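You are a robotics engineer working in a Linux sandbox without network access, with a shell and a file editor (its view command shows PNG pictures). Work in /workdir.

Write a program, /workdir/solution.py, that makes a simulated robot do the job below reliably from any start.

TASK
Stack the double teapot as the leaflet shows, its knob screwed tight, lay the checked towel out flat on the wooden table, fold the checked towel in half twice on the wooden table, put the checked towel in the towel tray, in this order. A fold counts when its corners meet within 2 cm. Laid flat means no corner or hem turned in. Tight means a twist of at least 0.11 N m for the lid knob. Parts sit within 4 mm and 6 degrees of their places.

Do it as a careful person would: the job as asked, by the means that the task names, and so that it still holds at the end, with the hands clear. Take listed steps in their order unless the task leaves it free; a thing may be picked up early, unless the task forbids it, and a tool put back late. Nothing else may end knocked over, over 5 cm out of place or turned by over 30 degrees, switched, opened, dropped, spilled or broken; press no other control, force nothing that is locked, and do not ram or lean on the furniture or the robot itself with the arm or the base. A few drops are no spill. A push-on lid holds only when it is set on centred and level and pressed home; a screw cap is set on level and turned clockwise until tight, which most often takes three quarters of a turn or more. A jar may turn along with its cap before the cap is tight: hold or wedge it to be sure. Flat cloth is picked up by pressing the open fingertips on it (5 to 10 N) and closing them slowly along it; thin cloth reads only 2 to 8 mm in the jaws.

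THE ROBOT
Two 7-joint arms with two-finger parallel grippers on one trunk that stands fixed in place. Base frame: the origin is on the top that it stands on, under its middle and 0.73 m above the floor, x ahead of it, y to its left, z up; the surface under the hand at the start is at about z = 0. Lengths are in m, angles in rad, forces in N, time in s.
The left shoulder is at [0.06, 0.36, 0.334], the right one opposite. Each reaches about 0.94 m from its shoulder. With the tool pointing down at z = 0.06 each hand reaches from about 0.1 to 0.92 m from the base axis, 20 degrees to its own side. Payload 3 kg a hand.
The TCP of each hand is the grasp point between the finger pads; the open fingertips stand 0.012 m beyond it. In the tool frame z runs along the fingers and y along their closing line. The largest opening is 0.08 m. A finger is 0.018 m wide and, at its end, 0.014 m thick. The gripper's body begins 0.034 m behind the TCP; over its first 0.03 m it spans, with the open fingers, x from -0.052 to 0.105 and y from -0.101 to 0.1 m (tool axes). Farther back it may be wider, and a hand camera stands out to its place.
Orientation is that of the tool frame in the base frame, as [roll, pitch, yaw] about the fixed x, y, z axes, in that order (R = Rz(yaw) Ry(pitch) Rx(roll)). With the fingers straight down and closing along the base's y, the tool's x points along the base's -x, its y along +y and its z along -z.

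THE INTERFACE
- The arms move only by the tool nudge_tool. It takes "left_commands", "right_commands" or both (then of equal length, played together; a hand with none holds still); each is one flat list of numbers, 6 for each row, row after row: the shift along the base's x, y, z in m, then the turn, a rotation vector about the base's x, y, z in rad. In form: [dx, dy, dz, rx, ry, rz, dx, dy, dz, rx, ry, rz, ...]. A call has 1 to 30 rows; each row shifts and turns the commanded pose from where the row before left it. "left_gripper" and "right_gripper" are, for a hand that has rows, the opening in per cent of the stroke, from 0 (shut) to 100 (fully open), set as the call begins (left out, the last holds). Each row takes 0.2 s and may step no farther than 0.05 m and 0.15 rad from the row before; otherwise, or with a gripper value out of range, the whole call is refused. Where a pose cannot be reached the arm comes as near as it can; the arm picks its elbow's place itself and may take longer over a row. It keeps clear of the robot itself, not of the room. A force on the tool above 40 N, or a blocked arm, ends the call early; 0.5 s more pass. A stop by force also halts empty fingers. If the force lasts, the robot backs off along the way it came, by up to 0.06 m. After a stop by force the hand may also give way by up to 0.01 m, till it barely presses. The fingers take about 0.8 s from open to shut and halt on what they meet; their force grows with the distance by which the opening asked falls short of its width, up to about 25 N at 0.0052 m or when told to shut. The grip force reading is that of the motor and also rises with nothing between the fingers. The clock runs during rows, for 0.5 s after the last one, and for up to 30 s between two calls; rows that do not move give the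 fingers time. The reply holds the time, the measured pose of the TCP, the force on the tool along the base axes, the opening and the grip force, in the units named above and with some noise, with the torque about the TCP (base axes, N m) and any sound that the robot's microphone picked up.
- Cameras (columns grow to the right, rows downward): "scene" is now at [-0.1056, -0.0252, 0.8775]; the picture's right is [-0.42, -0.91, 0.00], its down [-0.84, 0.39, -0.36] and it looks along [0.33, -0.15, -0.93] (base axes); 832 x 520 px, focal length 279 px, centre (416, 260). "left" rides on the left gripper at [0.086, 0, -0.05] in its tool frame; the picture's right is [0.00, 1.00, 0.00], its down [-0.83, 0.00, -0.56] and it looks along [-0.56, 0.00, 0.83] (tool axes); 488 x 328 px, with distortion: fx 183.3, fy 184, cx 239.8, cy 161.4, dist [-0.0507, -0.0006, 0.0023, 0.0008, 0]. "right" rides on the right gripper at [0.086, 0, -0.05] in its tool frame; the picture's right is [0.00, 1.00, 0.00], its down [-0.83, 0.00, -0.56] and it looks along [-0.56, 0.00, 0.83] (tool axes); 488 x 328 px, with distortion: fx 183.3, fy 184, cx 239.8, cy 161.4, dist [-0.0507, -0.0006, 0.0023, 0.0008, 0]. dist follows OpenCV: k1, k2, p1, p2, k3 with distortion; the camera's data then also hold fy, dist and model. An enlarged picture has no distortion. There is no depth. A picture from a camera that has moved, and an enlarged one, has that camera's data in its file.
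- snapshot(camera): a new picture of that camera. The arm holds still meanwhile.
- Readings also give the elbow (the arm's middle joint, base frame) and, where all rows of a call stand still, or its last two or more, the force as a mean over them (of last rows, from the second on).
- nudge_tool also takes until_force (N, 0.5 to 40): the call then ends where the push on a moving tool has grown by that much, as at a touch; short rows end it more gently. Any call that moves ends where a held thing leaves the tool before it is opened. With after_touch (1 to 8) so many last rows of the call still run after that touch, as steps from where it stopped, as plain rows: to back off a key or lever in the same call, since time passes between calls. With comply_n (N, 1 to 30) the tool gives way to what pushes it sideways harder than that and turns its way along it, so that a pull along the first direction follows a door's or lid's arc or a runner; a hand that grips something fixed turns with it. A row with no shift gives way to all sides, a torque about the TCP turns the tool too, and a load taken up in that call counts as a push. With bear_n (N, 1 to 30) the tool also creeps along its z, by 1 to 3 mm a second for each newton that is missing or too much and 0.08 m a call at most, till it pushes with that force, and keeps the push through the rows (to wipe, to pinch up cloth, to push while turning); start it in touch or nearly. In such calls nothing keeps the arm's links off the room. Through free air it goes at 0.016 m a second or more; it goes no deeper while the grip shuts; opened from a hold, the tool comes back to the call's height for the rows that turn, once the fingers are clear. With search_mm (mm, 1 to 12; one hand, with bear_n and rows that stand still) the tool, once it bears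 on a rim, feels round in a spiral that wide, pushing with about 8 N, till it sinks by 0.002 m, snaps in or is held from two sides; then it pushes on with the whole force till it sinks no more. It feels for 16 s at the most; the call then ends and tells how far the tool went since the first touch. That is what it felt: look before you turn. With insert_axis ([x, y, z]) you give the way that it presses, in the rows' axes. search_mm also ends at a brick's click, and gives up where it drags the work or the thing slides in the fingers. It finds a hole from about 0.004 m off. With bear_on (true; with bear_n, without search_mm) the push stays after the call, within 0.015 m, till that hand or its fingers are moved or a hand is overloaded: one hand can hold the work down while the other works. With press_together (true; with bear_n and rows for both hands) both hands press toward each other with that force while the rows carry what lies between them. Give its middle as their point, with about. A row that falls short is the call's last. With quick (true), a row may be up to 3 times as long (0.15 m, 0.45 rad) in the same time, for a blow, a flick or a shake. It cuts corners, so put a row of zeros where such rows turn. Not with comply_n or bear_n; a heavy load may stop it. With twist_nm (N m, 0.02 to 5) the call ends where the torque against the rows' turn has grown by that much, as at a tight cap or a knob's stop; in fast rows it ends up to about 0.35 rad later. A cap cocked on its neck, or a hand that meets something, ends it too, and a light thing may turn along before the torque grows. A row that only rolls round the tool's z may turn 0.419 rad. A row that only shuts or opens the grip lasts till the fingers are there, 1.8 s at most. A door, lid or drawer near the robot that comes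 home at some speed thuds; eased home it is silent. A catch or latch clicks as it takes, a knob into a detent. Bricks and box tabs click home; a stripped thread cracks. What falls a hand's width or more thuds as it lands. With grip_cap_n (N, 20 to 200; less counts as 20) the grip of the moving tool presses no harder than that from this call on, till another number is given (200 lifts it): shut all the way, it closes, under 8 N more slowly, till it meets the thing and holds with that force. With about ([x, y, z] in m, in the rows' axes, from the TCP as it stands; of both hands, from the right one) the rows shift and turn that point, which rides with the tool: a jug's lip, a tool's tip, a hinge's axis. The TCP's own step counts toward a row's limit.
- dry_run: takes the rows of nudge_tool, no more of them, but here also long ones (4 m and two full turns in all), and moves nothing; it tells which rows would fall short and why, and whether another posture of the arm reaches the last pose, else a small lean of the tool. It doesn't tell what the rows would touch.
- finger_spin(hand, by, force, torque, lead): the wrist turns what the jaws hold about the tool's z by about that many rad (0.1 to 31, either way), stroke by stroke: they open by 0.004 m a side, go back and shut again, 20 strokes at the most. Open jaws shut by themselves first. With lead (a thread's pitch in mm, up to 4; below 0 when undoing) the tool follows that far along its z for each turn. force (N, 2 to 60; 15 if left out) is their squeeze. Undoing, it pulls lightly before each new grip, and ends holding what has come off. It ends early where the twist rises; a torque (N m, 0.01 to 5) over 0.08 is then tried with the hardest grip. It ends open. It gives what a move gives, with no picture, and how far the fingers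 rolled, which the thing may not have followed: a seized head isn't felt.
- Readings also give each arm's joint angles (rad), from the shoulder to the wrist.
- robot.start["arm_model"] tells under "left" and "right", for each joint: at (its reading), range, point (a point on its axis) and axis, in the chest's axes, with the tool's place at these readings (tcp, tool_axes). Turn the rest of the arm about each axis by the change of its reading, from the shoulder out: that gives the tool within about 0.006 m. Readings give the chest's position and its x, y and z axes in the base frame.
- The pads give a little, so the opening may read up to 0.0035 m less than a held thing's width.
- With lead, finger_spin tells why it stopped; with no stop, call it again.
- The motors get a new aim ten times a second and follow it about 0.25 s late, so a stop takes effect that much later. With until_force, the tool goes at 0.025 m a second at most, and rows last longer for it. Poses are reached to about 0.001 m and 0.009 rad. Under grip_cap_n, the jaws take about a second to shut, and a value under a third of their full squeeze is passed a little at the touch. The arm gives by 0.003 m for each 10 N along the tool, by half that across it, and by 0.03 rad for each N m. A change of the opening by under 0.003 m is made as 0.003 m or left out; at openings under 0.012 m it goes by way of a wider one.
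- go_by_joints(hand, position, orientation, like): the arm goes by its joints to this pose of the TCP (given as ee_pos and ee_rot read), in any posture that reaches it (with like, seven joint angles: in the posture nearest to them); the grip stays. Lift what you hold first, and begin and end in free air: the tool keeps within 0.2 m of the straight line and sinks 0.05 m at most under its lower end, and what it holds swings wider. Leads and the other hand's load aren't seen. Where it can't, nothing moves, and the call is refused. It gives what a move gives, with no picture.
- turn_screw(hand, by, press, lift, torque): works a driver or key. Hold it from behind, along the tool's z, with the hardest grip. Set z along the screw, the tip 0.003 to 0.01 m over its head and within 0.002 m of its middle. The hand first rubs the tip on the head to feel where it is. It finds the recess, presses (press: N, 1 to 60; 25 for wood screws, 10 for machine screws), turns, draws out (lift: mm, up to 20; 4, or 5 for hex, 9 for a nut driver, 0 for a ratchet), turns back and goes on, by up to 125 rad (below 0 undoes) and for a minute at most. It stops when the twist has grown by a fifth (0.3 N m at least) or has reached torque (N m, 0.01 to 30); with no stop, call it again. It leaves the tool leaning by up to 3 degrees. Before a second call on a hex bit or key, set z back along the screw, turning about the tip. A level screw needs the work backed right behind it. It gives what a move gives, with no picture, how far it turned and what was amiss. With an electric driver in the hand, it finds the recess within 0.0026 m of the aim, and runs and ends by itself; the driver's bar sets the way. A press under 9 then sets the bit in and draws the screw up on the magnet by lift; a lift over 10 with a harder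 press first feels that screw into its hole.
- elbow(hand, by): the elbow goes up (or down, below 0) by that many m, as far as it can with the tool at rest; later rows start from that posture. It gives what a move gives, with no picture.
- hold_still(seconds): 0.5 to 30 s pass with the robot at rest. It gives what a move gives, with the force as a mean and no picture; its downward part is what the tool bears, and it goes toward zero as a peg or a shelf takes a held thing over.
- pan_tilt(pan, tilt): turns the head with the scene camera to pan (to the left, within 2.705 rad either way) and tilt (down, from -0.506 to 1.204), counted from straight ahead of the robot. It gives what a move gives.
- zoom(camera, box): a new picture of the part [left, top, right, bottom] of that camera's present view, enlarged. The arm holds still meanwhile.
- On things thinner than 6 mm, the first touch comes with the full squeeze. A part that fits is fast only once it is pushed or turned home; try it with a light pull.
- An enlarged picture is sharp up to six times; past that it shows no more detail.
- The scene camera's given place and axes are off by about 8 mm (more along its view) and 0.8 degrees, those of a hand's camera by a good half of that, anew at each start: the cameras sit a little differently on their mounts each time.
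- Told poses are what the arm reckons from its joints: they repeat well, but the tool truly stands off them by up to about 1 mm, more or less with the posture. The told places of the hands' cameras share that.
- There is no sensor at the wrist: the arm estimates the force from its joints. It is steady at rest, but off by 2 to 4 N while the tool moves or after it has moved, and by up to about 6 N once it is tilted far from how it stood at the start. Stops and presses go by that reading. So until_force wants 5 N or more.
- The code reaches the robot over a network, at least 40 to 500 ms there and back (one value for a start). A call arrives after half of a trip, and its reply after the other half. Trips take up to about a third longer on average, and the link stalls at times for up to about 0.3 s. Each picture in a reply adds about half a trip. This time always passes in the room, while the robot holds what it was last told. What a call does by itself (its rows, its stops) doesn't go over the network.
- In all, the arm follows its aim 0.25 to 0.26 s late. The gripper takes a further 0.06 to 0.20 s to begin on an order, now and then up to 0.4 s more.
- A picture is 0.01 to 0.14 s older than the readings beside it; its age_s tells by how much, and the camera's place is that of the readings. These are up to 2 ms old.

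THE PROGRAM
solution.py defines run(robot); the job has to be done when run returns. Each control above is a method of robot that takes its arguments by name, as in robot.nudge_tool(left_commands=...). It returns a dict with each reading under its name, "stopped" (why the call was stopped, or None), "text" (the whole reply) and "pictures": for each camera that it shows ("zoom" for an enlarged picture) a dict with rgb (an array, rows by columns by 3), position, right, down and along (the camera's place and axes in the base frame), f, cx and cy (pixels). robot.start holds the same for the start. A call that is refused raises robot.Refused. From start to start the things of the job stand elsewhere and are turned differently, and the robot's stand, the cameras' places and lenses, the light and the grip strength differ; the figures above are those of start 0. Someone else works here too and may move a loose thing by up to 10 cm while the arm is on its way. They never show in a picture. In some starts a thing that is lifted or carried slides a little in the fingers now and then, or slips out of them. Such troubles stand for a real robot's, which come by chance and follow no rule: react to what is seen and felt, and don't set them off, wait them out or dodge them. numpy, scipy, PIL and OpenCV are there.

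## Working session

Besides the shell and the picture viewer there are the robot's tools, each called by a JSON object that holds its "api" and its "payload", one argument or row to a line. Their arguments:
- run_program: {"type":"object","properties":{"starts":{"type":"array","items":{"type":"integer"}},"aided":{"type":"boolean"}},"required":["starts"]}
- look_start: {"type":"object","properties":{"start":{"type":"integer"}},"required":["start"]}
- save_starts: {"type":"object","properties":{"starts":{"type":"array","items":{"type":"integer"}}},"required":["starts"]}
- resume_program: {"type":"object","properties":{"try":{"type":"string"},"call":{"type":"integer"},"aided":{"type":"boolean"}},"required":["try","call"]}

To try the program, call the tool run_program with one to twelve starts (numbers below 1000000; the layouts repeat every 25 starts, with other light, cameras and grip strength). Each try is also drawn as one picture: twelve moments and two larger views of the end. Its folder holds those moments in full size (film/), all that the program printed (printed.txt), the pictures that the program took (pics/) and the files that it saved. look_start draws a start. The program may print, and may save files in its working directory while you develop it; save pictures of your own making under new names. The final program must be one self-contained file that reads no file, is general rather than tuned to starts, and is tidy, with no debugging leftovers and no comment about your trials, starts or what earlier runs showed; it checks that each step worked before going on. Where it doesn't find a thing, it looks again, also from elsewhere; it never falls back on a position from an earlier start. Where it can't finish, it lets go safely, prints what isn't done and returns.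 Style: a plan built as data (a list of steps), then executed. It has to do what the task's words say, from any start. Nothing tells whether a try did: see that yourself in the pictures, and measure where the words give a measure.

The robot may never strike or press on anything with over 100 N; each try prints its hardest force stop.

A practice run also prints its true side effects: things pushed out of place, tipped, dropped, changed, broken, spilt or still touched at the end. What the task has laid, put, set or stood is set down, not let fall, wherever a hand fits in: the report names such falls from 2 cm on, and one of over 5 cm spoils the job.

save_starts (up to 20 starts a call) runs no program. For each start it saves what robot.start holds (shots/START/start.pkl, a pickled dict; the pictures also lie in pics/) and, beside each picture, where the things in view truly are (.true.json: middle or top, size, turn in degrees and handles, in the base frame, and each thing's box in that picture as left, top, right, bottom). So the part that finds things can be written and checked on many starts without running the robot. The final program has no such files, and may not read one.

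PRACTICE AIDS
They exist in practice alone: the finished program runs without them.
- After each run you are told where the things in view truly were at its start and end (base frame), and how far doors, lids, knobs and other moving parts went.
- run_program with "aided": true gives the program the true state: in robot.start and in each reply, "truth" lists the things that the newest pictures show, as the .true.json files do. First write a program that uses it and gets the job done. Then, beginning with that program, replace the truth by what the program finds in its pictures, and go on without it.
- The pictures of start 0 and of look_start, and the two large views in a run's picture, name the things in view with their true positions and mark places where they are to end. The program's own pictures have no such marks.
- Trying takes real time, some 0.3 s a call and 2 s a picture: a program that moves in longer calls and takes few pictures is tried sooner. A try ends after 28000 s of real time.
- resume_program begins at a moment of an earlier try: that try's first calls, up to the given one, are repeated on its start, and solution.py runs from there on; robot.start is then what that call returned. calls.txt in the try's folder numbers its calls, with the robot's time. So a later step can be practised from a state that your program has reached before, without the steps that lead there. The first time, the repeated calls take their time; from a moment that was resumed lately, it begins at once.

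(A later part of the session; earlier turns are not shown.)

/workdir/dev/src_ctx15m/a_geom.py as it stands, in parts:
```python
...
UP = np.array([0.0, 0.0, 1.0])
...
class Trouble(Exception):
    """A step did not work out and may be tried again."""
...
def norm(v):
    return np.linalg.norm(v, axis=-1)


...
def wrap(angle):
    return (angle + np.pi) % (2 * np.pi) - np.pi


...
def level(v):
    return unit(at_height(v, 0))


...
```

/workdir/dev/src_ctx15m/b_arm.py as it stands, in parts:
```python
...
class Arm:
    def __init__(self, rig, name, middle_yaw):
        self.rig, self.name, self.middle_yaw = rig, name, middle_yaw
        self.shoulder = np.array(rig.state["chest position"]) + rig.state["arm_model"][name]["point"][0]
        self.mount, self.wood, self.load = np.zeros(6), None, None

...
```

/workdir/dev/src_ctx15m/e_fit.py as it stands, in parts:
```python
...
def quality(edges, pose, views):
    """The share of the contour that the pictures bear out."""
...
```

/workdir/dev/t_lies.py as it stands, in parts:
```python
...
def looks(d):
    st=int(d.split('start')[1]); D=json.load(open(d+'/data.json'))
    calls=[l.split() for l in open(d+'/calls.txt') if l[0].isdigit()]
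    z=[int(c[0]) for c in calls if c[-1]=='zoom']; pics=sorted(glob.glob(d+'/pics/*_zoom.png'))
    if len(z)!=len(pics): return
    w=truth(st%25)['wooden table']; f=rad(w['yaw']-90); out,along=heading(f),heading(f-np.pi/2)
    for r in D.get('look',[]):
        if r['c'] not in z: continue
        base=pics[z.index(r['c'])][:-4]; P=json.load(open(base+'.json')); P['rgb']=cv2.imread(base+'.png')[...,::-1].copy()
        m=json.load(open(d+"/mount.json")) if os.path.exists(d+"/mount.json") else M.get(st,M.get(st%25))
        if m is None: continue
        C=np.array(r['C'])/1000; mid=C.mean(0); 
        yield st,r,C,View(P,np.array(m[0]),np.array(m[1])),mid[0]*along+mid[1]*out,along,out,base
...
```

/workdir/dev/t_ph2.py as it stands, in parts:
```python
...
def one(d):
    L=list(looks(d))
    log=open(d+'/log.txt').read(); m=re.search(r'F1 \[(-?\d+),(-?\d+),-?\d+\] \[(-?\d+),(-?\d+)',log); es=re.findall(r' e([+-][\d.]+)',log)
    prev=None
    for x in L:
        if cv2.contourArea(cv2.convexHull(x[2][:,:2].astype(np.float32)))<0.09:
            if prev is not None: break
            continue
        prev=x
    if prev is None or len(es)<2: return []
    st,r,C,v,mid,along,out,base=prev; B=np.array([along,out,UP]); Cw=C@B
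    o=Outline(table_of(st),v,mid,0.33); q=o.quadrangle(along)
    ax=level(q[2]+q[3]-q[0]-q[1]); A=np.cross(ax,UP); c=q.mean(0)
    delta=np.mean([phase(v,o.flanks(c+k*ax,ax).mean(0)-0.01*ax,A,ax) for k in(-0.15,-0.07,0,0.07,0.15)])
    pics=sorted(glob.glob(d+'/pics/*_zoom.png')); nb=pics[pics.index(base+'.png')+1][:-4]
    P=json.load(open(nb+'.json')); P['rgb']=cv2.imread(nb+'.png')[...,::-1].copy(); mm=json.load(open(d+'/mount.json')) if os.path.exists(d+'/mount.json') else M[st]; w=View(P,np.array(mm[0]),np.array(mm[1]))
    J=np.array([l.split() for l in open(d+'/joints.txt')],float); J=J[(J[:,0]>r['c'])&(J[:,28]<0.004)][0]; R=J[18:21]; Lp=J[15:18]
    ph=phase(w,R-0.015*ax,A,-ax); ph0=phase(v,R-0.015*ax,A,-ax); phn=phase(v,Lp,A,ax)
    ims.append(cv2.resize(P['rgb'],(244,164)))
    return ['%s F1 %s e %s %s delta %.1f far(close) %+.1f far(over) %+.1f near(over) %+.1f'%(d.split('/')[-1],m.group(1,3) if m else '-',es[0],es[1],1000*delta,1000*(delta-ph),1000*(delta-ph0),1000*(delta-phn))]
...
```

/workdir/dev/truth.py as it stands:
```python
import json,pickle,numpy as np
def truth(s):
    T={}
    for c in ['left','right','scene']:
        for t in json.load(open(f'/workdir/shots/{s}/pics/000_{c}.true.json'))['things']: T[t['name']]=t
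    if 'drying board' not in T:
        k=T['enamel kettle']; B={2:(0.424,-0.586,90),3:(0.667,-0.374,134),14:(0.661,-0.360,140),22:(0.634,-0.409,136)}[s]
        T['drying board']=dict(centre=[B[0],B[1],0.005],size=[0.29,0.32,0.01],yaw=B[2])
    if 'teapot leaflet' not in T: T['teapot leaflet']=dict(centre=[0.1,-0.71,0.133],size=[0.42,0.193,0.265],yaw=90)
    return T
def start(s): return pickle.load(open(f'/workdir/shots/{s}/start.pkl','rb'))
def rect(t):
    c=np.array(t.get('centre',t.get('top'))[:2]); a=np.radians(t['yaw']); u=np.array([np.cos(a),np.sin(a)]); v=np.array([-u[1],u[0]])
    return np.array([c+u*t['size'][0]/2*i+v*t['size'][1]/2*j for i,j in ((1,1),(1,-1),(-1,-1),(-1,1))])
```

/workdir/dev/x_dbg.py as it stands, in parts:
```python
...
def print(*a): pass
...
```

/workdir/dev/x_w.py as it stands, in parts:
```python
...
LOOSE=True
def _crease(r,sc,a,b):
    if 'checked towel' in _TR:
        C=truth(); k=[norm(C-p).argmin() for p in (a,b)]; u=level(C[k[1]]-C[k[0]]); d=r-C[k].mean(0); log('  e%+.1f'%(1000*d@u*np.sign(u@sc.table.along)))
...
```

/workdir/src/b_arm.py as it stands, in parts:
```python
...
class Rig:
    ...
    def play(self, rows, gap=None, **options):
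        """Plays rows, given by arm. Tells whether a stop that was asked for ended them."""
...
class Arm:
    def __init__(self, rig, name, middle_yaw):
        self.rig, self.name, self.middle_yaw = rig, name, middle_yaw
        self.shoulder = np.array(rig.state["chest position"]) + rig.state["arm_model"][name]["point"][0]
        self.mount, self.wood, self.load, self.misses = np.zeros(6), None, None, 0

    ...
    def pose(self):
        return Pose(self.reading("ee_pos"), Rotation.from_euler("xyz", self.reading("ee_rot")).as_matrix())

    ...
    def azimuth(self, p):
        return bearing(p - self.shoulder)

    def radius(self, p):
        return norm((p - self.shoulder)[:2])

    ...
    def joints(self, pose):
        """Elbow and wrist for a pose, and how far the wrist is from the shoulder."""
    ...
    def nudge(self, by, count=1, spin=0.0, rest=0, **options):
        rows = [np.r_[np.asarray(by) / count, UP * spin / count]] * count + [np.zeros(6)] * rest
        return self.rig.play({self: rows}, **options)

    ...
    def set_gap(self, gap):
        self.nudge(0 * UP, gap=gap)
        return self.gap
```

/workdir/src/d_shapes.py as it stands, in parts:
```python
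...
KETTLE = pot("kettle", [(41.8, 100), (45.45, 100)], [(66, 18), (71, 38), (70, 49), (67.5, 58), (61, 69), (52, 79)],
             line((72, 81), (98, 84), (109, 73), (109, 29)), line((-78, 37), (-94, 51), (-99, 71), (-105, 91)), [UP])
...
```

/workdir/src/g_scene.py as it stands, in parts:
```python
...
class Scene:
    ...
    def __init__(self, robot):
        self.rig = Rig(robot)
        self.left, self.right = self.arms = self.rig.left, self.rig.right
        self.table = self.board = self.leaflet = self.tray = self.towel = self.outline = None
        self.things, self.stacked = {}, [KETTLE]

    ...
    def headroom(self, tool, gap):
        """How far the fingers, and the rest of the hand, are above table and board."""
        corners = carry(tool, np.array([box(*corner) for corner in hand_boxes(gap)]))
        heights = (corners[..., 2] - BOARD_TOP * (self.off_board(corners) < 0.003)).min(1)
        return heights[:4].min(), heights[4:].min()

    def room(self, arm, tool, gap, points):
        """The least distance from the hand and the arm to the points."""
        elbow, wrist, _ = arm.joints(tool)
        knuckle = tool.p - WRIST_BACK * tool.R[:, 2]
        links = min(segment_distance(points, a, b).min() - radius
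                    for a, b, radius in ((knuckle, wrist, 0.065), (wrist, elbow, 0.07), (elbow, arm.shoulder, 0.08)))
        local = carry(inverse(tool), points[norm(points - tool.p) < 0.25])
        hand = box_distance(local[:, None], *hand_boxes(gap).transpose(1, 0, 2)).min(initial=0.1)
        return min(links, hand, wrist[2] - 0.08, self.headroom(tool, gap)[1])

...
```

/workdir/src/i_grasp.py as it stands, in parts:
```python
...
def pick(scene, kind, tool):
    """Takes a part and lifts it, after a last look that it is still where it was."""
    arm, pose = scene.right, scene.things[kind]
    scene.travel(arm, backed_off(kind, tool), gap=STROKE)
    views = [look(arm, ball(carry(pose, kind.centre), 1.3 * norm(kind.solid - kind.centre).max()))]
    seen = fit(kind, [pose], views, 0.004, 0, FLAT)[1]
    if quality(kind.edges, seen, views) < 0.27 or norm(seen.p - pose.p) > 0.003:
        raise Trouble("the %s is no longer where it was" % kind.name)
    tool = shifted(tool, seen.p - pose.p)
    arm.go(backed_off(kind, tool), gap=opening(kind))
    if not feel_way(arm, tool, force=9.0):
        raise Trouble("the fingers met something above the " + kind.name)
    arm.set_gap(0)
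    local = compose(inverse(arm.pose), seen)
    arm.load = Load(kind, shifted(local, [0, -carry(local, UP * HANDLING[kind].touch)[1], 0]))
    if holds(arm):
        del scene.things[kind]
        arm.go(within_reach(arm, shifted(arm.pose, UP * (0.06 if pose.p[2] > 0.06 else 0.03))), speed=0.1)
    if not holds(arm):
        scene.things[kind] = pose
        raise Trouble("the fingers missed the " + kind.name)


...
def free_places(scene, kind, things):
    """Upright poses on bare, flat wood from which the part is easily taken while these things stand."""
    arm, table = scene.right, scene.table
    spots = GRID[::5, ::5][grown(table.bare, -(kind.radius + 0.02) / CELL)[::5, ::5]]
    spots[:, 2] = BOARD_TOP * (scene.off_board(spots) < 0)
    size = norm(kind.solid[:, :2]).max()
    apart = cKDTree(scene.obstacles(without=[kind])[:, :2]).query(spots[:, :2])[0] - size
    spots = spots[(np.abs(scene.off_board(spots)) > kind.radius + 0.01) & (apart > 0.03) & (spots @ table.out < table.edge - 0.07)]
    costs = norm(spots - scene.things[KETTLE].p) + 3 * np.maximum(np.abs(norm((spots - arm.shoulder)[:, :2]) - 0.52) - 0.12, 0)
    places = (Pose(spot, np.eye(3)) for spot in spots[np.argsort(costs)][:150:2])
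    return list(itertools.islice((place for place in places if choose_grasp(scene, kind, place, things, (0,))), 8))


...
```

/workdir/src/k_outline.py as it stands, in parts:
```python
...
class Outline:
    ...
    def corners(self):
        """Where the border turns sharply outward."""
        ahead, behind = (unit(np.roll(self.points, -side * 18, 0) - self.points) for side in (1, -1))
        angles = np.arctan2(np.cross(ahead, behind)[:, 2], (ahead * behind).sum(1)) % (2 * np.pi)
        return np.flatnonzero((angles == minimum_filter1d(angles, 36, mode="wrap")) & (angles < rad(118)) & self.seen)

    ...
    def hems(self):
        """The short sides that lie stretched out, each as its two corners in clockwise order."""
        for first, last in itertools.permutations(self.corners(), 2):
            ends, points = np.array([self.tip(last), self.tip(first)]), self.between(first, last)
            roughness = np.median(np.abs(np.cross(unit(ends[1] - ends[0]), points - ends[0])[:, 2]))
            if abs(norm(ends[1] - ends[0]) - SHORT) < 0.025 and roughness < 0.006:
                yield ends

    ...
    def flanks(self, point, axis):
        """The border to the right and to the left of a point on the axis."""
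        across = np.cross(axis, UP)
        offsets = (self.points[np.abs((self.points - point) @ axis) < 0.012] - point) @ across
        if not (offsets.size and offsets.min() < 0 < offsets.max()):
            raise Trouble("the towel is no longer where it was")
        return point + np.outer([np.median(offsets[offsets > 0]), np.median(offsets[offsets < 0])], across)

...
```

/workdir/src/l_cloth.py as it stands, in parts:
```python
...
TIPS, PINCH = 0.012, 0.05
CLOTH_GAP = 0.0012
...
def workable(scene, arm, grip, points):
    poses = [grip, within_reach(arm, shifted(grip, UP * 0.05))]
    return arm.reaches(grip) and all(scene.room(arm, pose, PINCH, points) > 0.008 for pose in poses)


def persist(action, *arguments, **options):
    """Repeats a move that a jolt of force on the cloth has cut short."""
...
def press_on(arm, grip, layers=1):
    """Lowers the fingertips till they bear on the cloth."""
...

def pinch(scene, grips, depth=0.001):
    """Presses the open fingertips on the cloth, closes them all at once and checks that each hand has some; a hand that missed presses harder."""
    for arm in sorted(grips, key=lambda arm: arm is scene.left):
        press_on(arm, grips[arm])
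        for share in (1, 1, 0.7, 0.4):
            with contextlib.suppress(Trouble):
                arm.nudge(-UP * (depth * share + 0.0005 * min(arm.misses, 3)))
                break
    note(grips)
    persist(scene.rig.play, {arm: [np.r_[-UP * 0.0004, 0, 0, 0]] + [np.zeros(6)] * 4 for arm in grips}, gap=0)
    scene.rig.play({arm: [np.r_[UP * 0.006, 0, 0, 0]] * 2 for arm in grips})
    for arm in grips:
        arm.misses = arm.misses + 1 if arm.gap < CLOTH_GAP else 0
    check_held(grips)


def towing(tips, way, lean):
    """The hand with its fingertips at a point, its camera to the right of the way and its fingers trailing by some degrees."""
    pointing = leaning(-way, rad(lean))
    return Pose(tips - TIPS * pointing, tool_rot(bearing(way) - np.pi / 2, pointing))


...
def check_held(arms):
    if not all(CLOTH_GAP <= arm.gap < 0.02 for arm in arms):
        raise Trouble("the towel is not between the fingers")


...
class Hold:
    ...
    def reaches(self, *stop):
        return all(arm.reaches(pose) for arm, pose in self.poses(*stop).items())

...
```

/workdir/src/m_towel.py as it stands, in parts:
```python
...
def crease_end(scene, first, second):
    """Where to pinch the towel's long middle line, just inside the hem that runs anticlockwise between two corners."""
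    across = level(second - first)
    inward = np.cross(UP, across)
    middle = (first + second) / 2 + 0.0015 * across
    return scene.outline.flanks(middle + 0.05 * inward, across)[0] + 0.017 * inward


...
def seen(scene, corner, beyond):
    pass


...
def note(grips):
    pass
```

View /workdir/pics/m0.png

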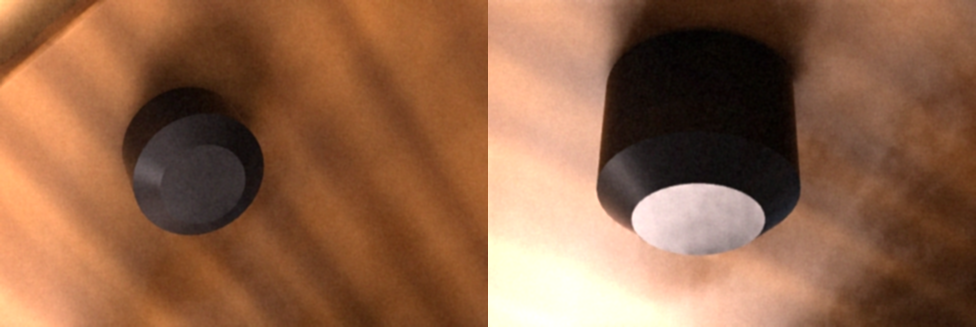

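```bash
cd /workdir; sed -i 's/(J\[:,28\]<0.004)/(J[:,28]<0.04)/' dev/t_ph2.py; python dev/t_ph2.py 171 174
```

```text
171_start106 F1 ('-34', '4') e +1.5 -4.8 delta 9.3 far(close) -8.9 far(over) -5.4 near(over) +1.1
171_start107 F1 ('-2', '2') e +1.6 -3.5 delta 8.4 far(close) -7.8 far(over) -5.7 near(over) +0.8
171_start111 F1 ('-2', '2') e +3.5 -1.3 delta 8.7 far(close) -6.3 far(over) -7.6 near(over) +1.2
171_start114 F1 - e +1.8 -3.0 delta 8.5 far(close) -8.5 far(over) -8.4 near(over) +1.0
171_start115 F1 ('-2', '1') e +3.9 -1.9 delta 8.6 far(close) -5.2 far(over) -7.2 near(over) +1.4
171_start117 F1 ('-2', '4') e +3.1 -5.7 delta 9.1 far(close) -10.1 far(over) -8.1 near(over) +2.1
171_start120 F1 ('-3', '3') e +2.5 -4.0 delta 9.2 far(close) -7.7 far(over) -5.8 near(over) +0.0
171_start121 F1 ('-3', '0') e +3.4 -3.8 delta 9.0 far(close) -8.1 far(over) -7.8 near(over) +1.6
171_start122 F1 - e +1.3 -5.2 delta 9.2 far(close) -8.8 far(over) -6.5 near(over) -0.3
174_start100 F1 ('-34', '4') e +1.9 -3.7 delta 9.0 far(close) -8.6 far(over) -8.2 near(over) +1.7
174_start102 F1 ('-2', '2') e +2.7 +1.0 delta 9.0 far(close) -5.4 far(over) -5.4 near(over) +1.5
174_start107 F1 ('-34', '6') e +1.3 -5.4 delta 9.2 far(close) -10.1 far(over) -8.6 near(over) +0.3
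174_start108 F1 ('-33', '5') e +1.5 -5.5 delta 9.4 far(close) -9.5 far(over) -9.2 near(over) +2.1
174_start110 F1 ('-9', '2') e +2.8 -3.1 delta 9.0 far(close) -9.3 far(over) -9.7 near(over) +0.5
174_start113 F1 ('-6', '2') e +2.6 +1.0 delta 8.6 far(close) -4.5 far(over) -5.6 near(over) +1.9
174_start114 F1 ('-1', '1') e +0.9 -1.9 delta 9.4 far(close) -7.6 far(over) -5.2 near(over) +1.1
174_start116 F1 ('-2', '1') e +2.5 -1.9 delta 9.0 far(close) -7.6 far(over) -6.5 near(over) +0.4
174_start117 F1 ('-1', '1') e +2.5 -4.8 delta 9.2 far(close) -10.2 far(over) -8.2 near(over) -0.4
174_start122 F1 ('-3', '1') e +4.0 -2.7 delta 8.7 far(close) -7.9 far(over) -7.2 near(over) +1.6
```

View /workdir/pics/m0.png

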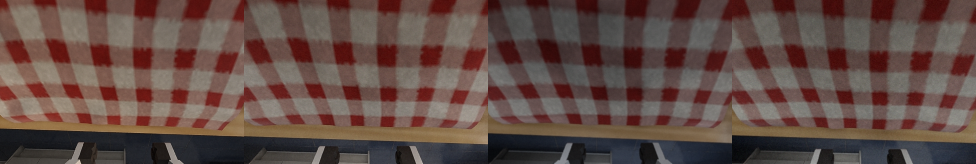

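```bash
cd /workdir; python - <<'E'
s=open('dev/t_lies.py').read()
s=s.replace("""    z=[int(c[0]) for c in calls if c[-1]=='zoom']; pics=sorted(glob.glob(d+'/pics/*_zoom.png'))
    if len(z)!=len(pics): return
""","""    pics=sorted(glob.glob(d+'/pics/*_zoom.png')); z=np.array([float(c[1]) for c in calls if c[-1]=='zoom'][-len(pics):])
""").replace("""        if r['c'] not in z: continue
        base=pics[z.index(r['c'])][:-4]""","""        if np.abs(z-r['t']).min()>0.3: continue
        base=pics[np.abs(z-r['t']).argmin()][:-4]""")
open('dev/t_lies.py','w').write(s)
E
python dev/t_ph2.py '15[3-9]' '16?' 170 2>&1 | grep -v Error | sed "s/[(),']//g; s/_start/:/; s/delta/d/" | cut -c1-100
```

```text
164:22 F1 -3 3 e +0.6 +5.0 d 8.3 farclose +1.2 farover +1.4 nearover -1.4
165:2 F1 - e -0.4 +6.3 d 8.5 farclose -1.1 farover -1.3 nearover -1.2
```

```bash
cd /workdir; sed -i 's/if prev is None or len(es)<2: return \[\]/es+=["-","-"]\n    if prev is None or not m: return []/' dev/t_ph2.py; python dev/t_ph2.py '14?' '15?' '16?' 170 2>&1 | sed "s/[(),']//g; s/_start/:/; s/delta/d/; s/.workdir.runs.//" | cut -c1-100 | head -70
```

```text
148:0 F1 -2 0 e - - d 8.1 farclose -0.8 farover -1.4 nearover +0.3
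148:1 F1 -4 2 e - - d 7.9 farclose -0.5 farover -0.0 nearover -0.4
148:17 F1 -3 2 e - - d 7.8 farclose -0.9 farover -0.2 nearover +3.6
148:23 F1 -3 1 e - - d 7.6 farclose -2.8 farover -2.3 nearover +9.1
148:3 F1 -21 -25 e - - d 8.3 farclose -1.9 farover -2.0 nearover -4.1
148:5 F1 -4 2 e - - d 8.8 farclose -0.3 farover -0.3 nearover -0.6
148:9 F1 -5 -1 e - - d 7.7 farclose +0.1 farover -0.6 nearover -5.2
151:1 F1 -2 1 e - - d 5.8 farclose -2.7 farover -2.3 nearover -0.2
151:18 F1 -4 2 e - - d 8.2 farclose -1.6 farover -2.0 nearover +3.7
151:23 F1 -6 -2 e - - d 7.9 farclose +3.4 farover +4.0 nearover +5.6
151:3 F1 -1 1 e - - d 8.1 farclose -1.1 farover -1.4 nearover -1.1
152:0 IndexErrorindex 0 is out of bounds for axis 0 with size 0
153:2 F1 -2 3 e - - d 8.7 farclose -1.8 farover -2.1 nearover -0.7
164:22 F1 -3 3 e +0.6 +5.0 d 8.3 farclose +1.2 farover +1.4 nearover -1.4
```

```bash
cd /workdir; python - <<'E'
import sys; sys.path.insert(0,'/workdir/dev'); from sub import sub
sub('m_towel','''def crease_end(scene, first, second):
    """Where to pinch the towel's long middle line, just inside the hem that runs anticlockwise between two corners."""
    across = level(second - first)
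    inward = np.cross(UP, across)
    middle = (first + second) / 2 + 0.0015 * across
    return scene.outline.flanks(middle + 0.05 * inward, across)[0] + 0.017 * inward
''','''def crease_end(scene, hem, other):
    """Where to pinch the towel's long middle line, just inside one of its short hems."""
    inward = level(other.mean(0) - hem.mean(0))
    across = np.cross(inward, UP)
    middle = scene.outline.flanks(hem.mean(0) + 0.045 * inward, inward).mean(0) + 0.001 * across
    return scene.outline.flanks(middle, across)[0] + 0.017 * inward
''')
sub('m_towel','near, far = crease_end(scene, *corners[:2]), crease_end(scene, *corners[2:])','near, far = crease_end(scene, corners[:2], corners[2:]), crease_end(scene, corners[2:], corners[:2])')
E
sed -i 's/^def _crease(r,sc,a,b):/def _crease(r,sc,hem,other):\n    a,b=hem/' dev/x_w.py
cat > dev/zp <<'E'
#!/usr/bin/env python
# zp RUN:start:call,... : montage of the zoom pictures taken at (or last before) these calls
import sys,glob,cv2,numpy as np
ims=[]
for a in sys.argv[1:]:
    run,st,cs=a.split(':'); d='/workdir/runs/%s_start%s'%(run,st)
    pics=sorted(glob.glob(d+'/pics/*_zoom.png')); z=[int(l.split()[0]) for l in open(d+'/calls.txt') if l[0].isdigit() and l.split()[-1]=='zoom'][-len(pics):]
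    for c in cs.split(','):
        k=max(i for i,x in enumerate(z) if x<=int(c)); print(st,z[k],pics[k][-12:-9],end='; '); im=cv2.imread(pics[k]); ims.append(cv2.resize(np.clip(im*(100/im.mean()),0,255).astype(np.uint8),(366,246)))
ims+=[0*ims[0]]*(-len(ims)%3)
cv2.imwrite('/workdir/pics/m0.png',np.vstack([np.hstack(ims[i:i+3]) for i in range(0,len(ims),3)]))
E
chmod +x dev/zp; dev/zp 174:103:20,22 174:110:102 174:118:30,143 174:122:86; echo; grep -v spike runs/174_start118/log.txt | cut -c1-210 | head -22
```

```text
103 20 025; 103 22 028; 110 102 126; 118 30 037; 118 143 171; 122 86 106; 
63 TROUBLE move parts that would  | the strainer is no longer where it was c24-30
256 TROUBLE put the collar on the  | the collar is no longer where it was c137-143
302    call 171 in row 2 (right hand): the arm was blocked (forearm on something outside [] [0.7027, -0.4255, 0.0268]
302 TROUBLE put the collar on the  | stopped in row 2 (right hand): the arm was blocked (forearm on something outside); the com c147-171
449    call 266 in row 5 (right hand): the torque grew by the amount asked; the commande [] [0.579, -0.3256, 0.2263]
453 ok find c24 move c74 teapot c95 strainer c116 lid c137 collar c196 knob c217 screw c269
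463 ok find c275
494 TROUBLE lay the towel out flat | the towel is not between the fingers c275-289
505    call 297  ['right(row 5: the arm would meet the other arm; short by 0.013 m and 0.0 rad)'] [0.4148, -0.2614, 0.2146]
542 TROUBLE lay the towel out flat | the towel is not between the fingers c296-315
553    call 323  ['right(row 6: the arm would meet the other arm; short by 0.041 m and 0.017 rad)'] [0.4223, -0.2596, 0.2235]
564   see 0.0752 [181 296 315 304] mis 31 c328
592 TROUBLE lay the towel out flat | the fingers met something above the towel c322-344
599    call 349  ['right(row 5: the arm would meet the other arm; short by 0.021 m and 0.017 rad)'] [0.4213, -0.2706, 0.2003]
636 TROUBLE lay the towel out flat | the fingers met something above the towel c348-370
643    call 375  ['right(row 5: the arm would meet the other arm; short by 0.026 m and 0.017 rad)'] [0.4134, -0.2692, 0.1956]
680 TROUBLE lay the towel out flat | the fingers met something above the towel c374-395
687    call 400  ['right(row 5: the arm would meet the other arm; short by 0.013 m and 0.0 rad)'] [0.4181, -0.2654, 0.2072]
723 TROUBLE lay the towel out flat | the fingers met something above the towel c399-419
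```

View /workdir/pics/m0.png

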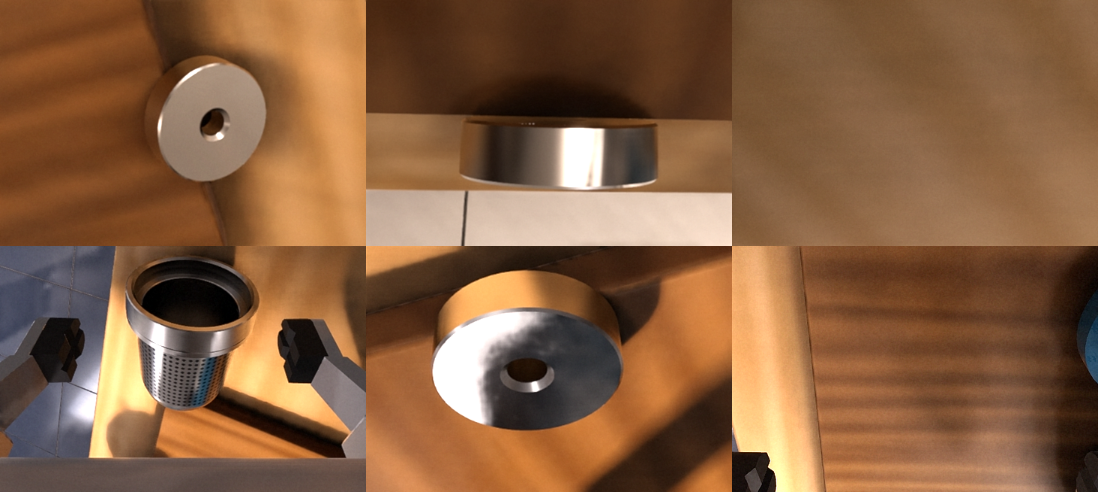

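```bash
cd /workdir; dev/jj 174_start118 150 176 R | awk 'NR%2==1'; dev/jj 174_start118 280 297; dev/zp 174:118:277,286,300,328; dev/rq 1.5 130,620,-40,440 174:118:$(ls runs/174_start118/pics/*_zoom.png | python -c "
import sys; L=[l.strip()[-12:-9] for l in sys.stdin]
z=[int(l.split()[0]) for l in open('/workdir/runs/174_start118/calls.txt') if l[0].isdigit() and l.split()[-1]=='zoom']
print(','.join(L[max(i for i,x in enumerate(z) if x<=c)] for c in (277,302,328)))")
```

```text
150 R 0.2 0.7 -0.1 1.7 0.1 0.8 -3.4 [715,325,117] el[445,1,531] g79.8
154 R 0.2 0.9 -0.1 1.4 0.0 1.0 -3.4 [684,368,48] el[455,44,460] g46.8
156 R 0.2 1.0 -0.1 1.4 0.0 1.0 -3.4 [683,365,24] el[459,47,449] g27.4
158 R 0.1 0.8 -0.2 1.6 0.2 0.9 -3.1 [798,195,45] el[493,-9,498] g27.4
160 R 0.1 0.8 -0.2 1.6 0.2 0.9 -3.1 [797,196,24] el[499,-5,486] g46.5
162 R 0.2 0.6 -0.2 1.9 0.2 0.7 -2.9 [757,227,118] el[444,-27,559] g79.5
166 R 0.2 0.8 -0.4 1.8 0.4 0.7 -2.3 [795,194,48] el[466,4,512] g79.5
169 R 0.2 0.8 -0.3 1.8 0.5 0.6 -2.3 [796,195,27] el[472,7,501] g46.5
171 R 0.2 0.8 -0.3 1.8 0.5 0.6 -2.3 [798,196,27] el[473,6,501] g46.5
173 R 0.2 0.7 -0.3 1.8 0.4 0.7 -2.3 [798,194,67] el[463,-5,525] g61.6
175 R 0.2 0.7 -0.3 1.8 0.4 0.7 -2.3 [798,194,66] el[463,-5,525] g61.6
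280 L 0.7 -0.1 0.0 2.7 0.0 0.5 -1.4 [198,314,160] el[-156,299,656] g50.1 R 0.2 0.0 -0.1 3.0 0.0 0.1 -0.7 [478,18,64] el[353,-138,647] g49.6
281 L 0.8 0.8 0.0 1.5 -0.0 0.8 -1.3 [490,265,63] el[76,288,488] g50.1 R 0.2 0.0 -0.1 3.0 0.0 0.1 -0.6 [478,18,64] el[353,-138,647] g49.6
283 L 0.8 0.9 0.0 1.5 -0.0 0.7 -1.3 [490,264,40] el[82,287,475] g50.1 R 0.1 0.2 0.0 3.0 0.1 -0.0 -0.7 [478,20,39] el[377,-104,632] g49.6
284 L 0.8 0.9 0.0 1.5 -0.0 0.7 -1.3 [490,264,40] el[82,287,475] g50.1 R 0.1 0.3 0.1 3.0 0.1 -0.1 -0.7 [479,21,15] el[402,-78,613] g49.6
285 L 0.8 0.9 0.0 1.5 -0.0 0.7 -1.3 [489,264,40] el[82,287,475] g50.1 R 0.1 0.3 0.1 3.0 0.1 -0.1 -0.7 [479,21,14] el[402,-78,612] g49.6
286 L 0.8 0.9 0.0 1.5 -0.0 0.7 -1.3 [491,264,14] el[90,288,459] g50.1 R 0.1 0.3 0.1 3.0 0.1 -0.1 -0.7 [478,20,14] el[403,-79,613] g49.6
287 L 0.8 0.9 0.0 1.5 -0.0 0.7 -1.3 [491,264,14] el[90,288,458] g50.1 R 0.1 0.3 0.1 3.0 0.1 -0.1 -0.7 [478,20,15] el[402,-78,613] g49.6
288 L 0.8 0.9 0.0 1.5 -0.0 0.7 -1.3 [491,264,14] el[90,288,458] g2.8 R 0.1 0.3 0.1 3.0 0.1 -0.1 -0.7 [479,21,14] el[402,-78,613] g0.0
289 L 0.8 0.9 0.0 1.5 -0.0 0.7 -1.3 [490,264,24] el[87,288,465] g2.8 R 0.1 0.2 0.0 3.0 0.1 -0.1 -0.7 [479,19,26] el[391,-91,623] g0.0
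290 L 0.8 0.9 0.0 1.5 -0.0 0.7 -1.3 [490,264,24] el[87,288,465] g2.8 R 0.1 0.2 0.0 3.0 0.1 -0.1 -0.7 [479,19,26] el[391,-91,622] g0.0
291 L 0.8 0.9 0.0 1.5 -0.0 0.7 -1.3 [490,264,24] el[86,287,466] g50.1 R 0.1 0.2 0.0 3.0 0.1 -0.1 -0.7 [479,19,26] el[391,-91,622] g0.0
292 L 0.8 0.8 0.0 1.6 -0.0 0.8 -1.3 [489,264,74] el[71,289,495] g50.1 R 0.1 0.2 0.0 3.0 0.1 -0.1 -0.7 [479,19,26] el[391,-91,622] g0.0
293 L 0.8 0.8 0.0 1.6 -0.0 0.8 -1.3 [489,264,74] el[72,289,495] g50.1 R 0.1 0.2 0.0 3.0 0.1 -0.1 -0.7 [479,19,26] el[391,-91,622] g15.1
294 L 0.8 0.8 0.0 1.6 -0.0 0.8 -1.3 [489,264,74] el[72,289,495] g50.1 R 0.2 0.0 -0.0 3.0 0.1 0.1 -0.7 [479,19,66] el[351,-141,648] g15.1
295 L 0.8 0.8 0.0 1.6 -0.0 0.8 -1.3 [489,264,74] el[72,289,495] g65.0 R 0.2 0.0 -0.0 3.0 0.1 0.1 -0.7 [479,19,66] el[351,-141,648] g15.1
296 L 0.8 0.7 0.0 1.6 -0.0 0.8 -1.3 [490,264,114] el[60,291,515] g65.0 R 0.2 0.0 -0.0 3.0 0.1 0.1 -0.7 [479,19,66] el[351,-141,648] g15.1
297 L 0.8 0.7 0.0 1.6 -0.0 0.8 -1.3 [490,264,114] el[60,291,515] g65.0 R 0.2 -0.3 0.1 2.7 -0.0 0.8 -0.5 [478,109,215] el[281,-227,660] g80.1
118 277 315; 118 282 321; 118 282 321; 118 328 370; 118 315 [[324, 7], [492, -5], [506, 278], [231, 301]]
118 342 [[323, 8], [499, -5], [514, 287], [231, 300]]
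118 370 [[324, 9], [504, -6], [545, 287], [231, 300]]
```

View /workdir/pics/m0.png

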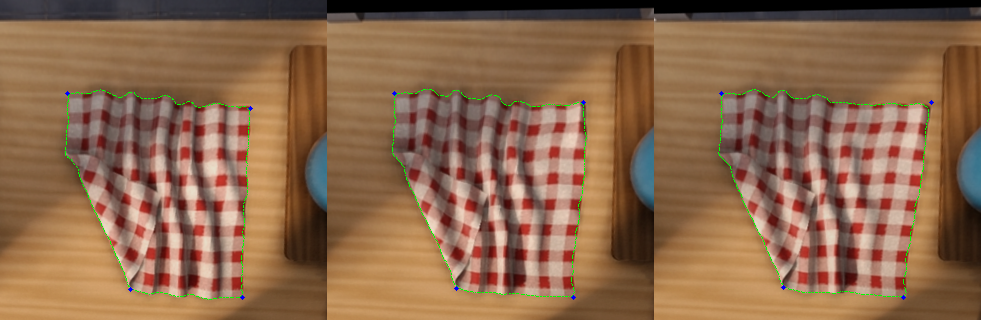

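```bash
cd /workdir; cat > dev/t_tilt.py <<'E'
import sys,glob,pickle,numpy as np
from scipy.spatial.transform import Rotation as Ro
sys.path.insert(0,'/workdir/dev'); from truth import start
M=start(0)['arm_model']
def fk(h,q):
    m=M[h]; R=np.eye(3); p=np.zeros(3)
    for a,pt,ax,x in zip(m['at'],m['point'],m['axis'],q):
        r=Ro.from_rotvec(np.array(ax)*(x-a)).as_matrix(); p=p+R@(np.array(pt)-r@pt); R=R@r
    return R@np.array(m['tool_axes']).T
for run in sys.argv[1:]:
  for d in sorted(glob.glob('/workdir/runs/%s_start*'%run)):
    J=np.array([l.split() for l in open(d+'/joints.txt')],float); out=[]
    for i in range(3,len(J)):
        if 0.45<J[i-1,27]<0.55 and J[i,27]<0.06 and J[i,17]<0.03:
            if abs(np.linalg.norm(J[i,15:18]-J[i,18:21])-0.36)<0.03: continue
            R=fk('right',J[i-1,8:15]); k=max(j for j in range(i) if J[j,20]>0.03)
            out.append('c%d g%.1f j4 %.3f j6 %.2f ytilt %+.1f xtilt %+.1f r%.3f z %s|'%(J[i,0],100*J[i,28],J[i-1,11],J[i-1,13],np.degrees(R[2,1]),np.degrees(R[2,0]),np.hypot(J[i,18]-0.06,J[i,19]+0.36),' '.join('%.1f'%(1000*z) for z in J[k+1:i+1,20])))
    if out: print(d.split('/')[-1],*out[:2])
E
python dev/t_tilt.py 171 174
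```

```text
171_start106 c189 g2.5 j4 2.944 j6 0.06 ytilt +1.0 xtilt +7.4 r0.266 z 14.0 14.0 14.0 14.0 14.0 15.0|
171_start107 c188 g2.5 j4 2.815 j6 -0.01 ytilt -0.1 xtilt -0.0 r0.350 z 14.0 14.0 14.0 14.0 14.0|
171_start108 c188 g2.9 j4 2.698 j6 0.07 ytilt -0.1 xtilt +0.1 r0.389 z 14.0 14.0 14.0 14.0 14.0| c222 g2.5 j4 1.995 j6 0.47 ytilt +0.0 xtilt +0.0 r0.596 z 14.0 14.0 14.0 14.0 14.0|
171_start111 c195 g2.7 j4 2.986 j6 -0.13 ytilt +0.4 xtilt +0.0 r0.286 z 14.0 14.0 14.0 14.0 14.0|
171_start114 c197 g2.9 j4 2.990 j6 -0.14 ytilt +0.1 xtilt -0.1 r0.287 z 14.0 14.0 14.0 14.0 14.0|
171_start115 c213 g2.7 j4 2.943 j6 0.09 ytilt +1.0 xtilt +8.0 r0.270 z 15.0 15.0 15.0 14.0 15.0 14.0 15.0 15.0|
171_start117 c222 g2.8 j4 2.916 j6 -0.08 ytilt +0.0 xtilt -0.1 r0.313 z 14.0 14.0 14.0 14.0 14.0 14.0 14.0|
171_start120 c237 g2.4 j4 2.913 j6 -0.08 ytilt +0.2 xtilt -0.2 r0.314 z 14.0 14.0 13.0 14.0 14.0 14.0|
171_start121 c188 g2.9 j4 2.806 j6 0.00 ytilt +0.2 xtilt -0.0 r0.352 z 14.0 14.0 14.0 14.0 14.0|
171_start122 c264 g0.0 j4 2.916 j6 -0.07 ytilt +0.1 xtilt +0.2 r0.312 z 14.0 15.0 14.0 15.0 14.0| c290 g2.5 j4 2.887 j6 -0.06 ytilt +0.3 xtilt -0.2 r0.317 z 14.0 14.0 14.0 14.0 14.0 14.0 14.0|
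174_start100 c216 g2.8 j4 2.834 j6 -0.02 ytilt -0.0 xtilt +0.1 r0.342 z 14.0 14.0 14.0 14.0 14.0|
174_start102 c212 g2.5 j4 2.964 j6 -0.14 ytilt +0.4 xtilt +0.2 r0.282 z 14.0 14.0 14.0 15.0 14.0 15.0|
174_start107 c216 g3.1 j4 2.812 j6 -0.00 ytilt +0.1 xtilt +0.0 r0.350 z 14.0 14.0 14.0 14.0 14.0|
174_start108 c223 g2.8 j4 2.724 j6 0.05 ytilt +0.2 xtilt -0.1 r0.380 z 14.0 14.0 14.0 14.0 14.0|
174_start110 c254 g2.5 j4 2.848 j6 -0.03 ytilt +0.1 xtilt -0.2 r0.338 z 14.0 14.0 14.0 14.0 14.0|
174_start113 c199 g2.5 j4 3.002 j6 -0.14 ytilt +0.5 xtilt +0.2 r0.280 z 14.0 14.0 14.0 14.0 14.0 14.0 14.0|
174_start114 c193 g0.0 j4 2.986 j6 -0.13 ytilt +0.7 xtilt +0.1 r0.286 z 14.0 15.0 14.0 14.0 14.0 14.0| c219 g2.5 j4 2.985 j6 -0.15 ytilt +0.3 xtilt -0.2 r0.283 z 14.0 14.0 14.0 14.0 14.0 15.0|
174_start116 c207 g2.5 j4 2.990 j6 -0.15 ytilt +0.4 xtilt -0.0 r0.281 z 14.0 13.0 14.0 14.0 15.0|
174_start117 c192 g2.8 j4 2.918 j6 -0.08 ytilt +0.0 xtilt +0.1 r0.313 z 14.0 14.0 14.0 14.0 15.0|
174_start118 c288 g0.0 j4 2.965 j6 -0.11 ytilt +0.3 xtilt -0.0 r0.295 z 15.0 14.0 14.0 15.0 14.0| c314 g0.0 j4 2.953 j6 -0.11 ytilt +0.5 xtilt -0.3 r0.300 z 14.0 14.0 14.0 14.0 14.0 14.0|
174_start122 c230 g2.5 j4 2.918 j6 -0.08 ytilt +0.1 xtilt +0.2 r0.312 z 14.0 14.0 14.0 14.0 14.0|
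```

```bash
cd /workdir; grep -n "pinch" dev/x_t.py dev/x_dbg.py | cut -c1-330; for r in 174_start118 174_start114 171_start122; do grep "pinch\|spike" runs/$r/log.txt | tr '\n' ';' | sed 's/spike in row/sp/g; s/  */ /g' | cut -c1-700; echo; done; for r in runs/174*; do grep -m1 "pinch" $r/log.txt; done; sed -n 284,289p runs/174_start118/calls.txt; sed -n 190,194p runs/174_start114/calls.txt
```

```text
dev/x_t.py:17:_wrap('pinch',lambda r,sc,g,*a:log('  pinch',*['%s %.1f %s'%(a.name[0],1000*a.gap,a.noted) for a in g]))
534 sp 1 (right hand 310;581 sp 1 (right hand 336;582 sp 1 (right hand 337;584 sp 1 (right hand 338;585 sp 1 (right hand 339;626 sp 1 (right hand 362;627 sp 1 (right hand 363;629 sp 2 (right hand 365;673 sp 1 (right hand 390;716 sp 1 (right hand 414;

301 sp 1 (right hand 189;353 sp 1 (right hand 216;361 pinch l 2.5 (F1 z0.1) r 2.5 (F-1 z-0.1);460 pinch r 2.9 (F2 z0.8) l 2.9 (F2 z-0.1);

487 sp 1 (right hand 285;489 sp 1 (right hand 286;503 pinch l 2.9 (F2 z-0.1) r 2.5 (F0 z0.1);600 pinch r 2.7 (F1 z0.9) l 2.7 (F2 z0.1);

339   pinch l 3.1 (F3 z-0.1) r 2.8 (F1 z0.2)
430   pinch l 2.8 (F3 z0.5) r 2.5 (F-0 z0.2)
357   pinch l 2.8 (F2 z0.1) r 3.1 (F2 z-0.1)
337   pinch l 2.4 (F2 z0.4) r 2.8 (F-0 z-0.2)
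462   pinch l 2.2 (F2 z-0.4) r 2.5 (F1 z0.0)
341   pinch l 2.9 (F4 z-0.1) r 2.5 (F2 z-0.1)
361   pinch l 2.5 (F1 z0.1) r 2.5 (F-1 z-0.1)
391   pinch l 2.5 (F2 z0.7) r 2.5 (F2 z-0.5)
313   pinch l 2.6 (F2 z0.1) r 2.8 (F2 z0.3)
374   pinch l 2.9 (F5 z0.0) r 2.5 (F0 z0.1)
284 481.9 s nudge_tool
285 482.7 s nudge_tool
286 485.7 s nudge_tool
287 486.5 s nudge_tool
288 493.0 s nudge_tool
289 494.0 s nudge_tool
190 301.9 s nudge_tool
191 304.7 s nudge_tool
192 305.5 s nudge_tool
193 312.6 s nudge_tool
194 313.6 s nudge_tool
```

```bash
cd /workdir; python - <<'E'
import sys; sys.path.insert(0,'/workdir/dev'); from sub import sub
s=open('src/l_cloth.py').read()
a=s.index('def pinch('); b=s.index('def towing(')
s=s[:a]+'''def pinch(scene, grips):
    """Presses the open fingertips on the cloth, closes them all at once and checks that each hand has some; a hand that missed presses harder."""
    empty = sorted(grips, key=lambda arm: arm is scene.left)
    for depth in (0.001, 0.0017, 0.0024, 0.003):
        for arm in empty:
            if arm.gap < CLOTH_GAP:
                arm.set_gap(PINCH)
            press_on(arm, grips[arm])
            for share in (1, 1, 0.7, 0.4):
                with contextlib.suppress(Trouble):
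                    arm.nudge(-UP * depth * share)
                    break
        note(grips)
        persist(scene.rig.play, {arm: [np.r_[-UP * 0.0004, 0, 0, 0]] + [np.zeros(6)] * 4 for arm in empty}, gap=0)
        scene.rig.play({arm: [np.r_[UP * 0.006, 0, 0, 0]] * 2 for arm in empty})
        empty = [arm for arm in empty if arm.gap < CLOTH_GAP]
        if not empty:
            break
    check_held(grips)


'''+s[b:]
open('src/l_cloth.py','w').write(s)
sub('b_arm','self.mount, self.wood, self.load, self.misses = np.zeros(6), None, None, 0','self.mount, self.wood, self.load = np.zeros(6), None, None')
sub('l_cloth','return arm.reaches(grip) and all(','return arm.reaches(grip) and scene.headroom(grip, PINCH)[0] > -0.004 and all(')
sub('i_grasp','''    if quality(kind.edges, seen, views) < 0.27 or norm(seen.p - pose.p) > 0.003:
        raise Trouble("the %s is no longer where it was" % kind.name)
''','''    if quality(kind.edges, seen, views) < 0.27 or norm(seen.p - pose.p) > 0.003:
        found_again, scene.missed_at, seen = norm(pose.p - scene.missed_at) < 0.003, pose.p, pose
        if not found_again:
            raise Trouble("the %s is no longer where it was" % kind.name)
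''')
sub('g_scene','self.things, self.stacked = {}, [KETTLE]','self.things, self.stacked, self.missed_at = {}, [KETTLE], -UP')
sub('i_grasp','''    costs = norm(spots - scene.things[KETTLE].p) + 3 * np.maximum(np.abs(norm((spots - arm.shoulder)[:, :2]) - 0.52) - 0.12, 0)
''','''    kettle, radii = scene.things[KETTLE].p, norm((spots - arm.shoulder)[:, :2])
    behind = (radii > arm.radius(kettle)) & (np.abs(wrap(arm.azimuth(spots) - arm.azimuth(kettle))) < 0.33)
    costs = norm(spots - kettle) + 3 * np.maximum(np.abs(radii - 0.52) - 0.12, 0) + 0.2 * behind
''')
sub('g_scene','((knuckle, wrist, 0.065), (wrist, elbow, 0.07), (elbow, arm.shoulder, 0.08))','((knuckle, wrist, 0.068), (wrist, elbow, 0.078), (elbow, arm.shoulder, 0.08))')
E
./mk; grep -n misses src/*.py dev/x_*.py | cut -c1-100; (python dev/mock.py 0 1 2 3 4 5 6 7 8 9 10 11 12 > /tmp/m1 2>&1 &) ; python dev/mock.py 13 14 15 16 17 18 19 20 21 22 23 24; sleep 20; cat /tmp/m1; grep -n "survey" -A3 runs/174_start113/log.txt | head -3 | cut -c1-150; dev/zp 174:110:217,220,225; grep -B8 "corner of the towel" runs/174_start110/log.txt | cut -c1-150
```

```text
13 te0/0 st0/0 li0/0 co0/0 kn0/0 rows 267 out 0.000 6s
14 te0/1 st0/0 li0/15 co0/0 kn0/0 rows 278 out 0.000 5s
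15 co0/0 te0/0 st0/0 li10/6 co0/0 kn0/0 rows 340 out 0.000 9s
16 te0/10 st0/0 li0/0 co0/33 kn0/0 rows 295 out 0.000 4s
17 te0/0 st0/0 li0/0 co0/0 kn0/0 rows 268 out 0.000 5s
18 st100/25 st55/25 co0/0 te0/11 st0/0 li0/0 co0/0 kn0/0 rows 469 out 0.000 14s
19 te0/11 st10/10 li10/10 co0/0 kn0/0 rows 290 out 0.000 6s
20 co10/10 te0/0 st0/14 li10/10 co0/0 kn10/10 rows 334 out 0.000 9s
21 te0/0 st0/0 li0/0 co0/0 kn0/0 rows 289 out 0.000 5s
22 te0/0 st10/10 li10/10 co0/0 kn0/0 rows 283 out 0.000 6s
23 co35/10 te0/0 st0/0 li10/10 co0/0 kn0/0 rows 344 out 0.000 9s
24 te0/0 st0/0 li0/0 co0/0 kn0/0 rows 274 out 0.000 3s
0 te0/0 st0/0 li0/0 co0/0 kn10/10 rows 263 out 0.000 5s
1 co10/10 te0/0 st0/0 li0/0 co0/0 kn0/0 rows 350 out 0.000 10s
2 co0/0 te0/0 st0/14 li0/19 co0/0 kn0/0 rows 342 out 0.000 8s
3 co35/3 te0/1 st10/10 li10/11 co0/32 kn10/10 rows 390 out 0.000 9s
4 st90/11 st35/44 te0/0 st0/0 li10/10 co0/0 kn10/10 rows 389 out 0.000 9s
5 te0/9 st20/5 li0/17 co0/0 kn0/0 rows 282 out 0.000 3s
6 te0/9 st0/0 li10/10 co0/0 kn10/10 rows 315 out 0.000 4s
7 te0/17 st0/0 li0/0 co0/0 kn10/10 rows 288 out 0.000 6s
8 te0/0 st0/0 li0/4 co0/6 kn0/0 rows 272 out 0.000 5s
9 te0/0 st0/0 li0/0 co0/0 kn0/0 rows 266 out 0.000 5s
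10 te0/0 st0/0 li0/0 co0/0 kn10/10 rows 291 out 0.000 4s
11 te0/8 st0/0 li10/10 co0/0 kn0/0 rows 283 out 0.000 4s
12 te0/11 st10/5 li10/10 co0/0 kn10/10 rows 294 out 0.000 4s
1:24   survey strainererr(-6.9 0.9 11.9) tilt 0/0 collarerr(2.9 -3.0 12.7) tilt 28/0
2-300    call 179 in row 4 (right hand): the torque grew by the amount asked; the commande [] [0.5228, -0.2783, 0.2294]
3-304 ok find c16 move c24 teapot c45 strainer c66 lid c87 collar c109 knob c130 screw c182
110 216 253; 110 218 255; 110 225 263; 54    call 27 in row 4 (right hand): the held thing left the tool; the commanded pose  [] [0.3349, -0.6716, 0.2144]
54 TROUBLE set the teapot on the  | stopped in row 4 (right hand): the held thing left the tool; the commanded pose is now the c16-27
180 TROUBLE put the collar on the  | the collar is no longer where it was c96-102
360    call 205 in row 2 (right hand): the torque grew by the amount asked; the commande [] [0.3737, -0.5206, 0.2271]
364 ok find c16 move c16 teapot c54 strainer c75 lid c96 collar c134 knob c156 screw c208
375 ok find c214
397   slide [-106,50,0]
403 TROUBLE lay the towel out flat | a corner of the towel is not where it should be c214-225
```

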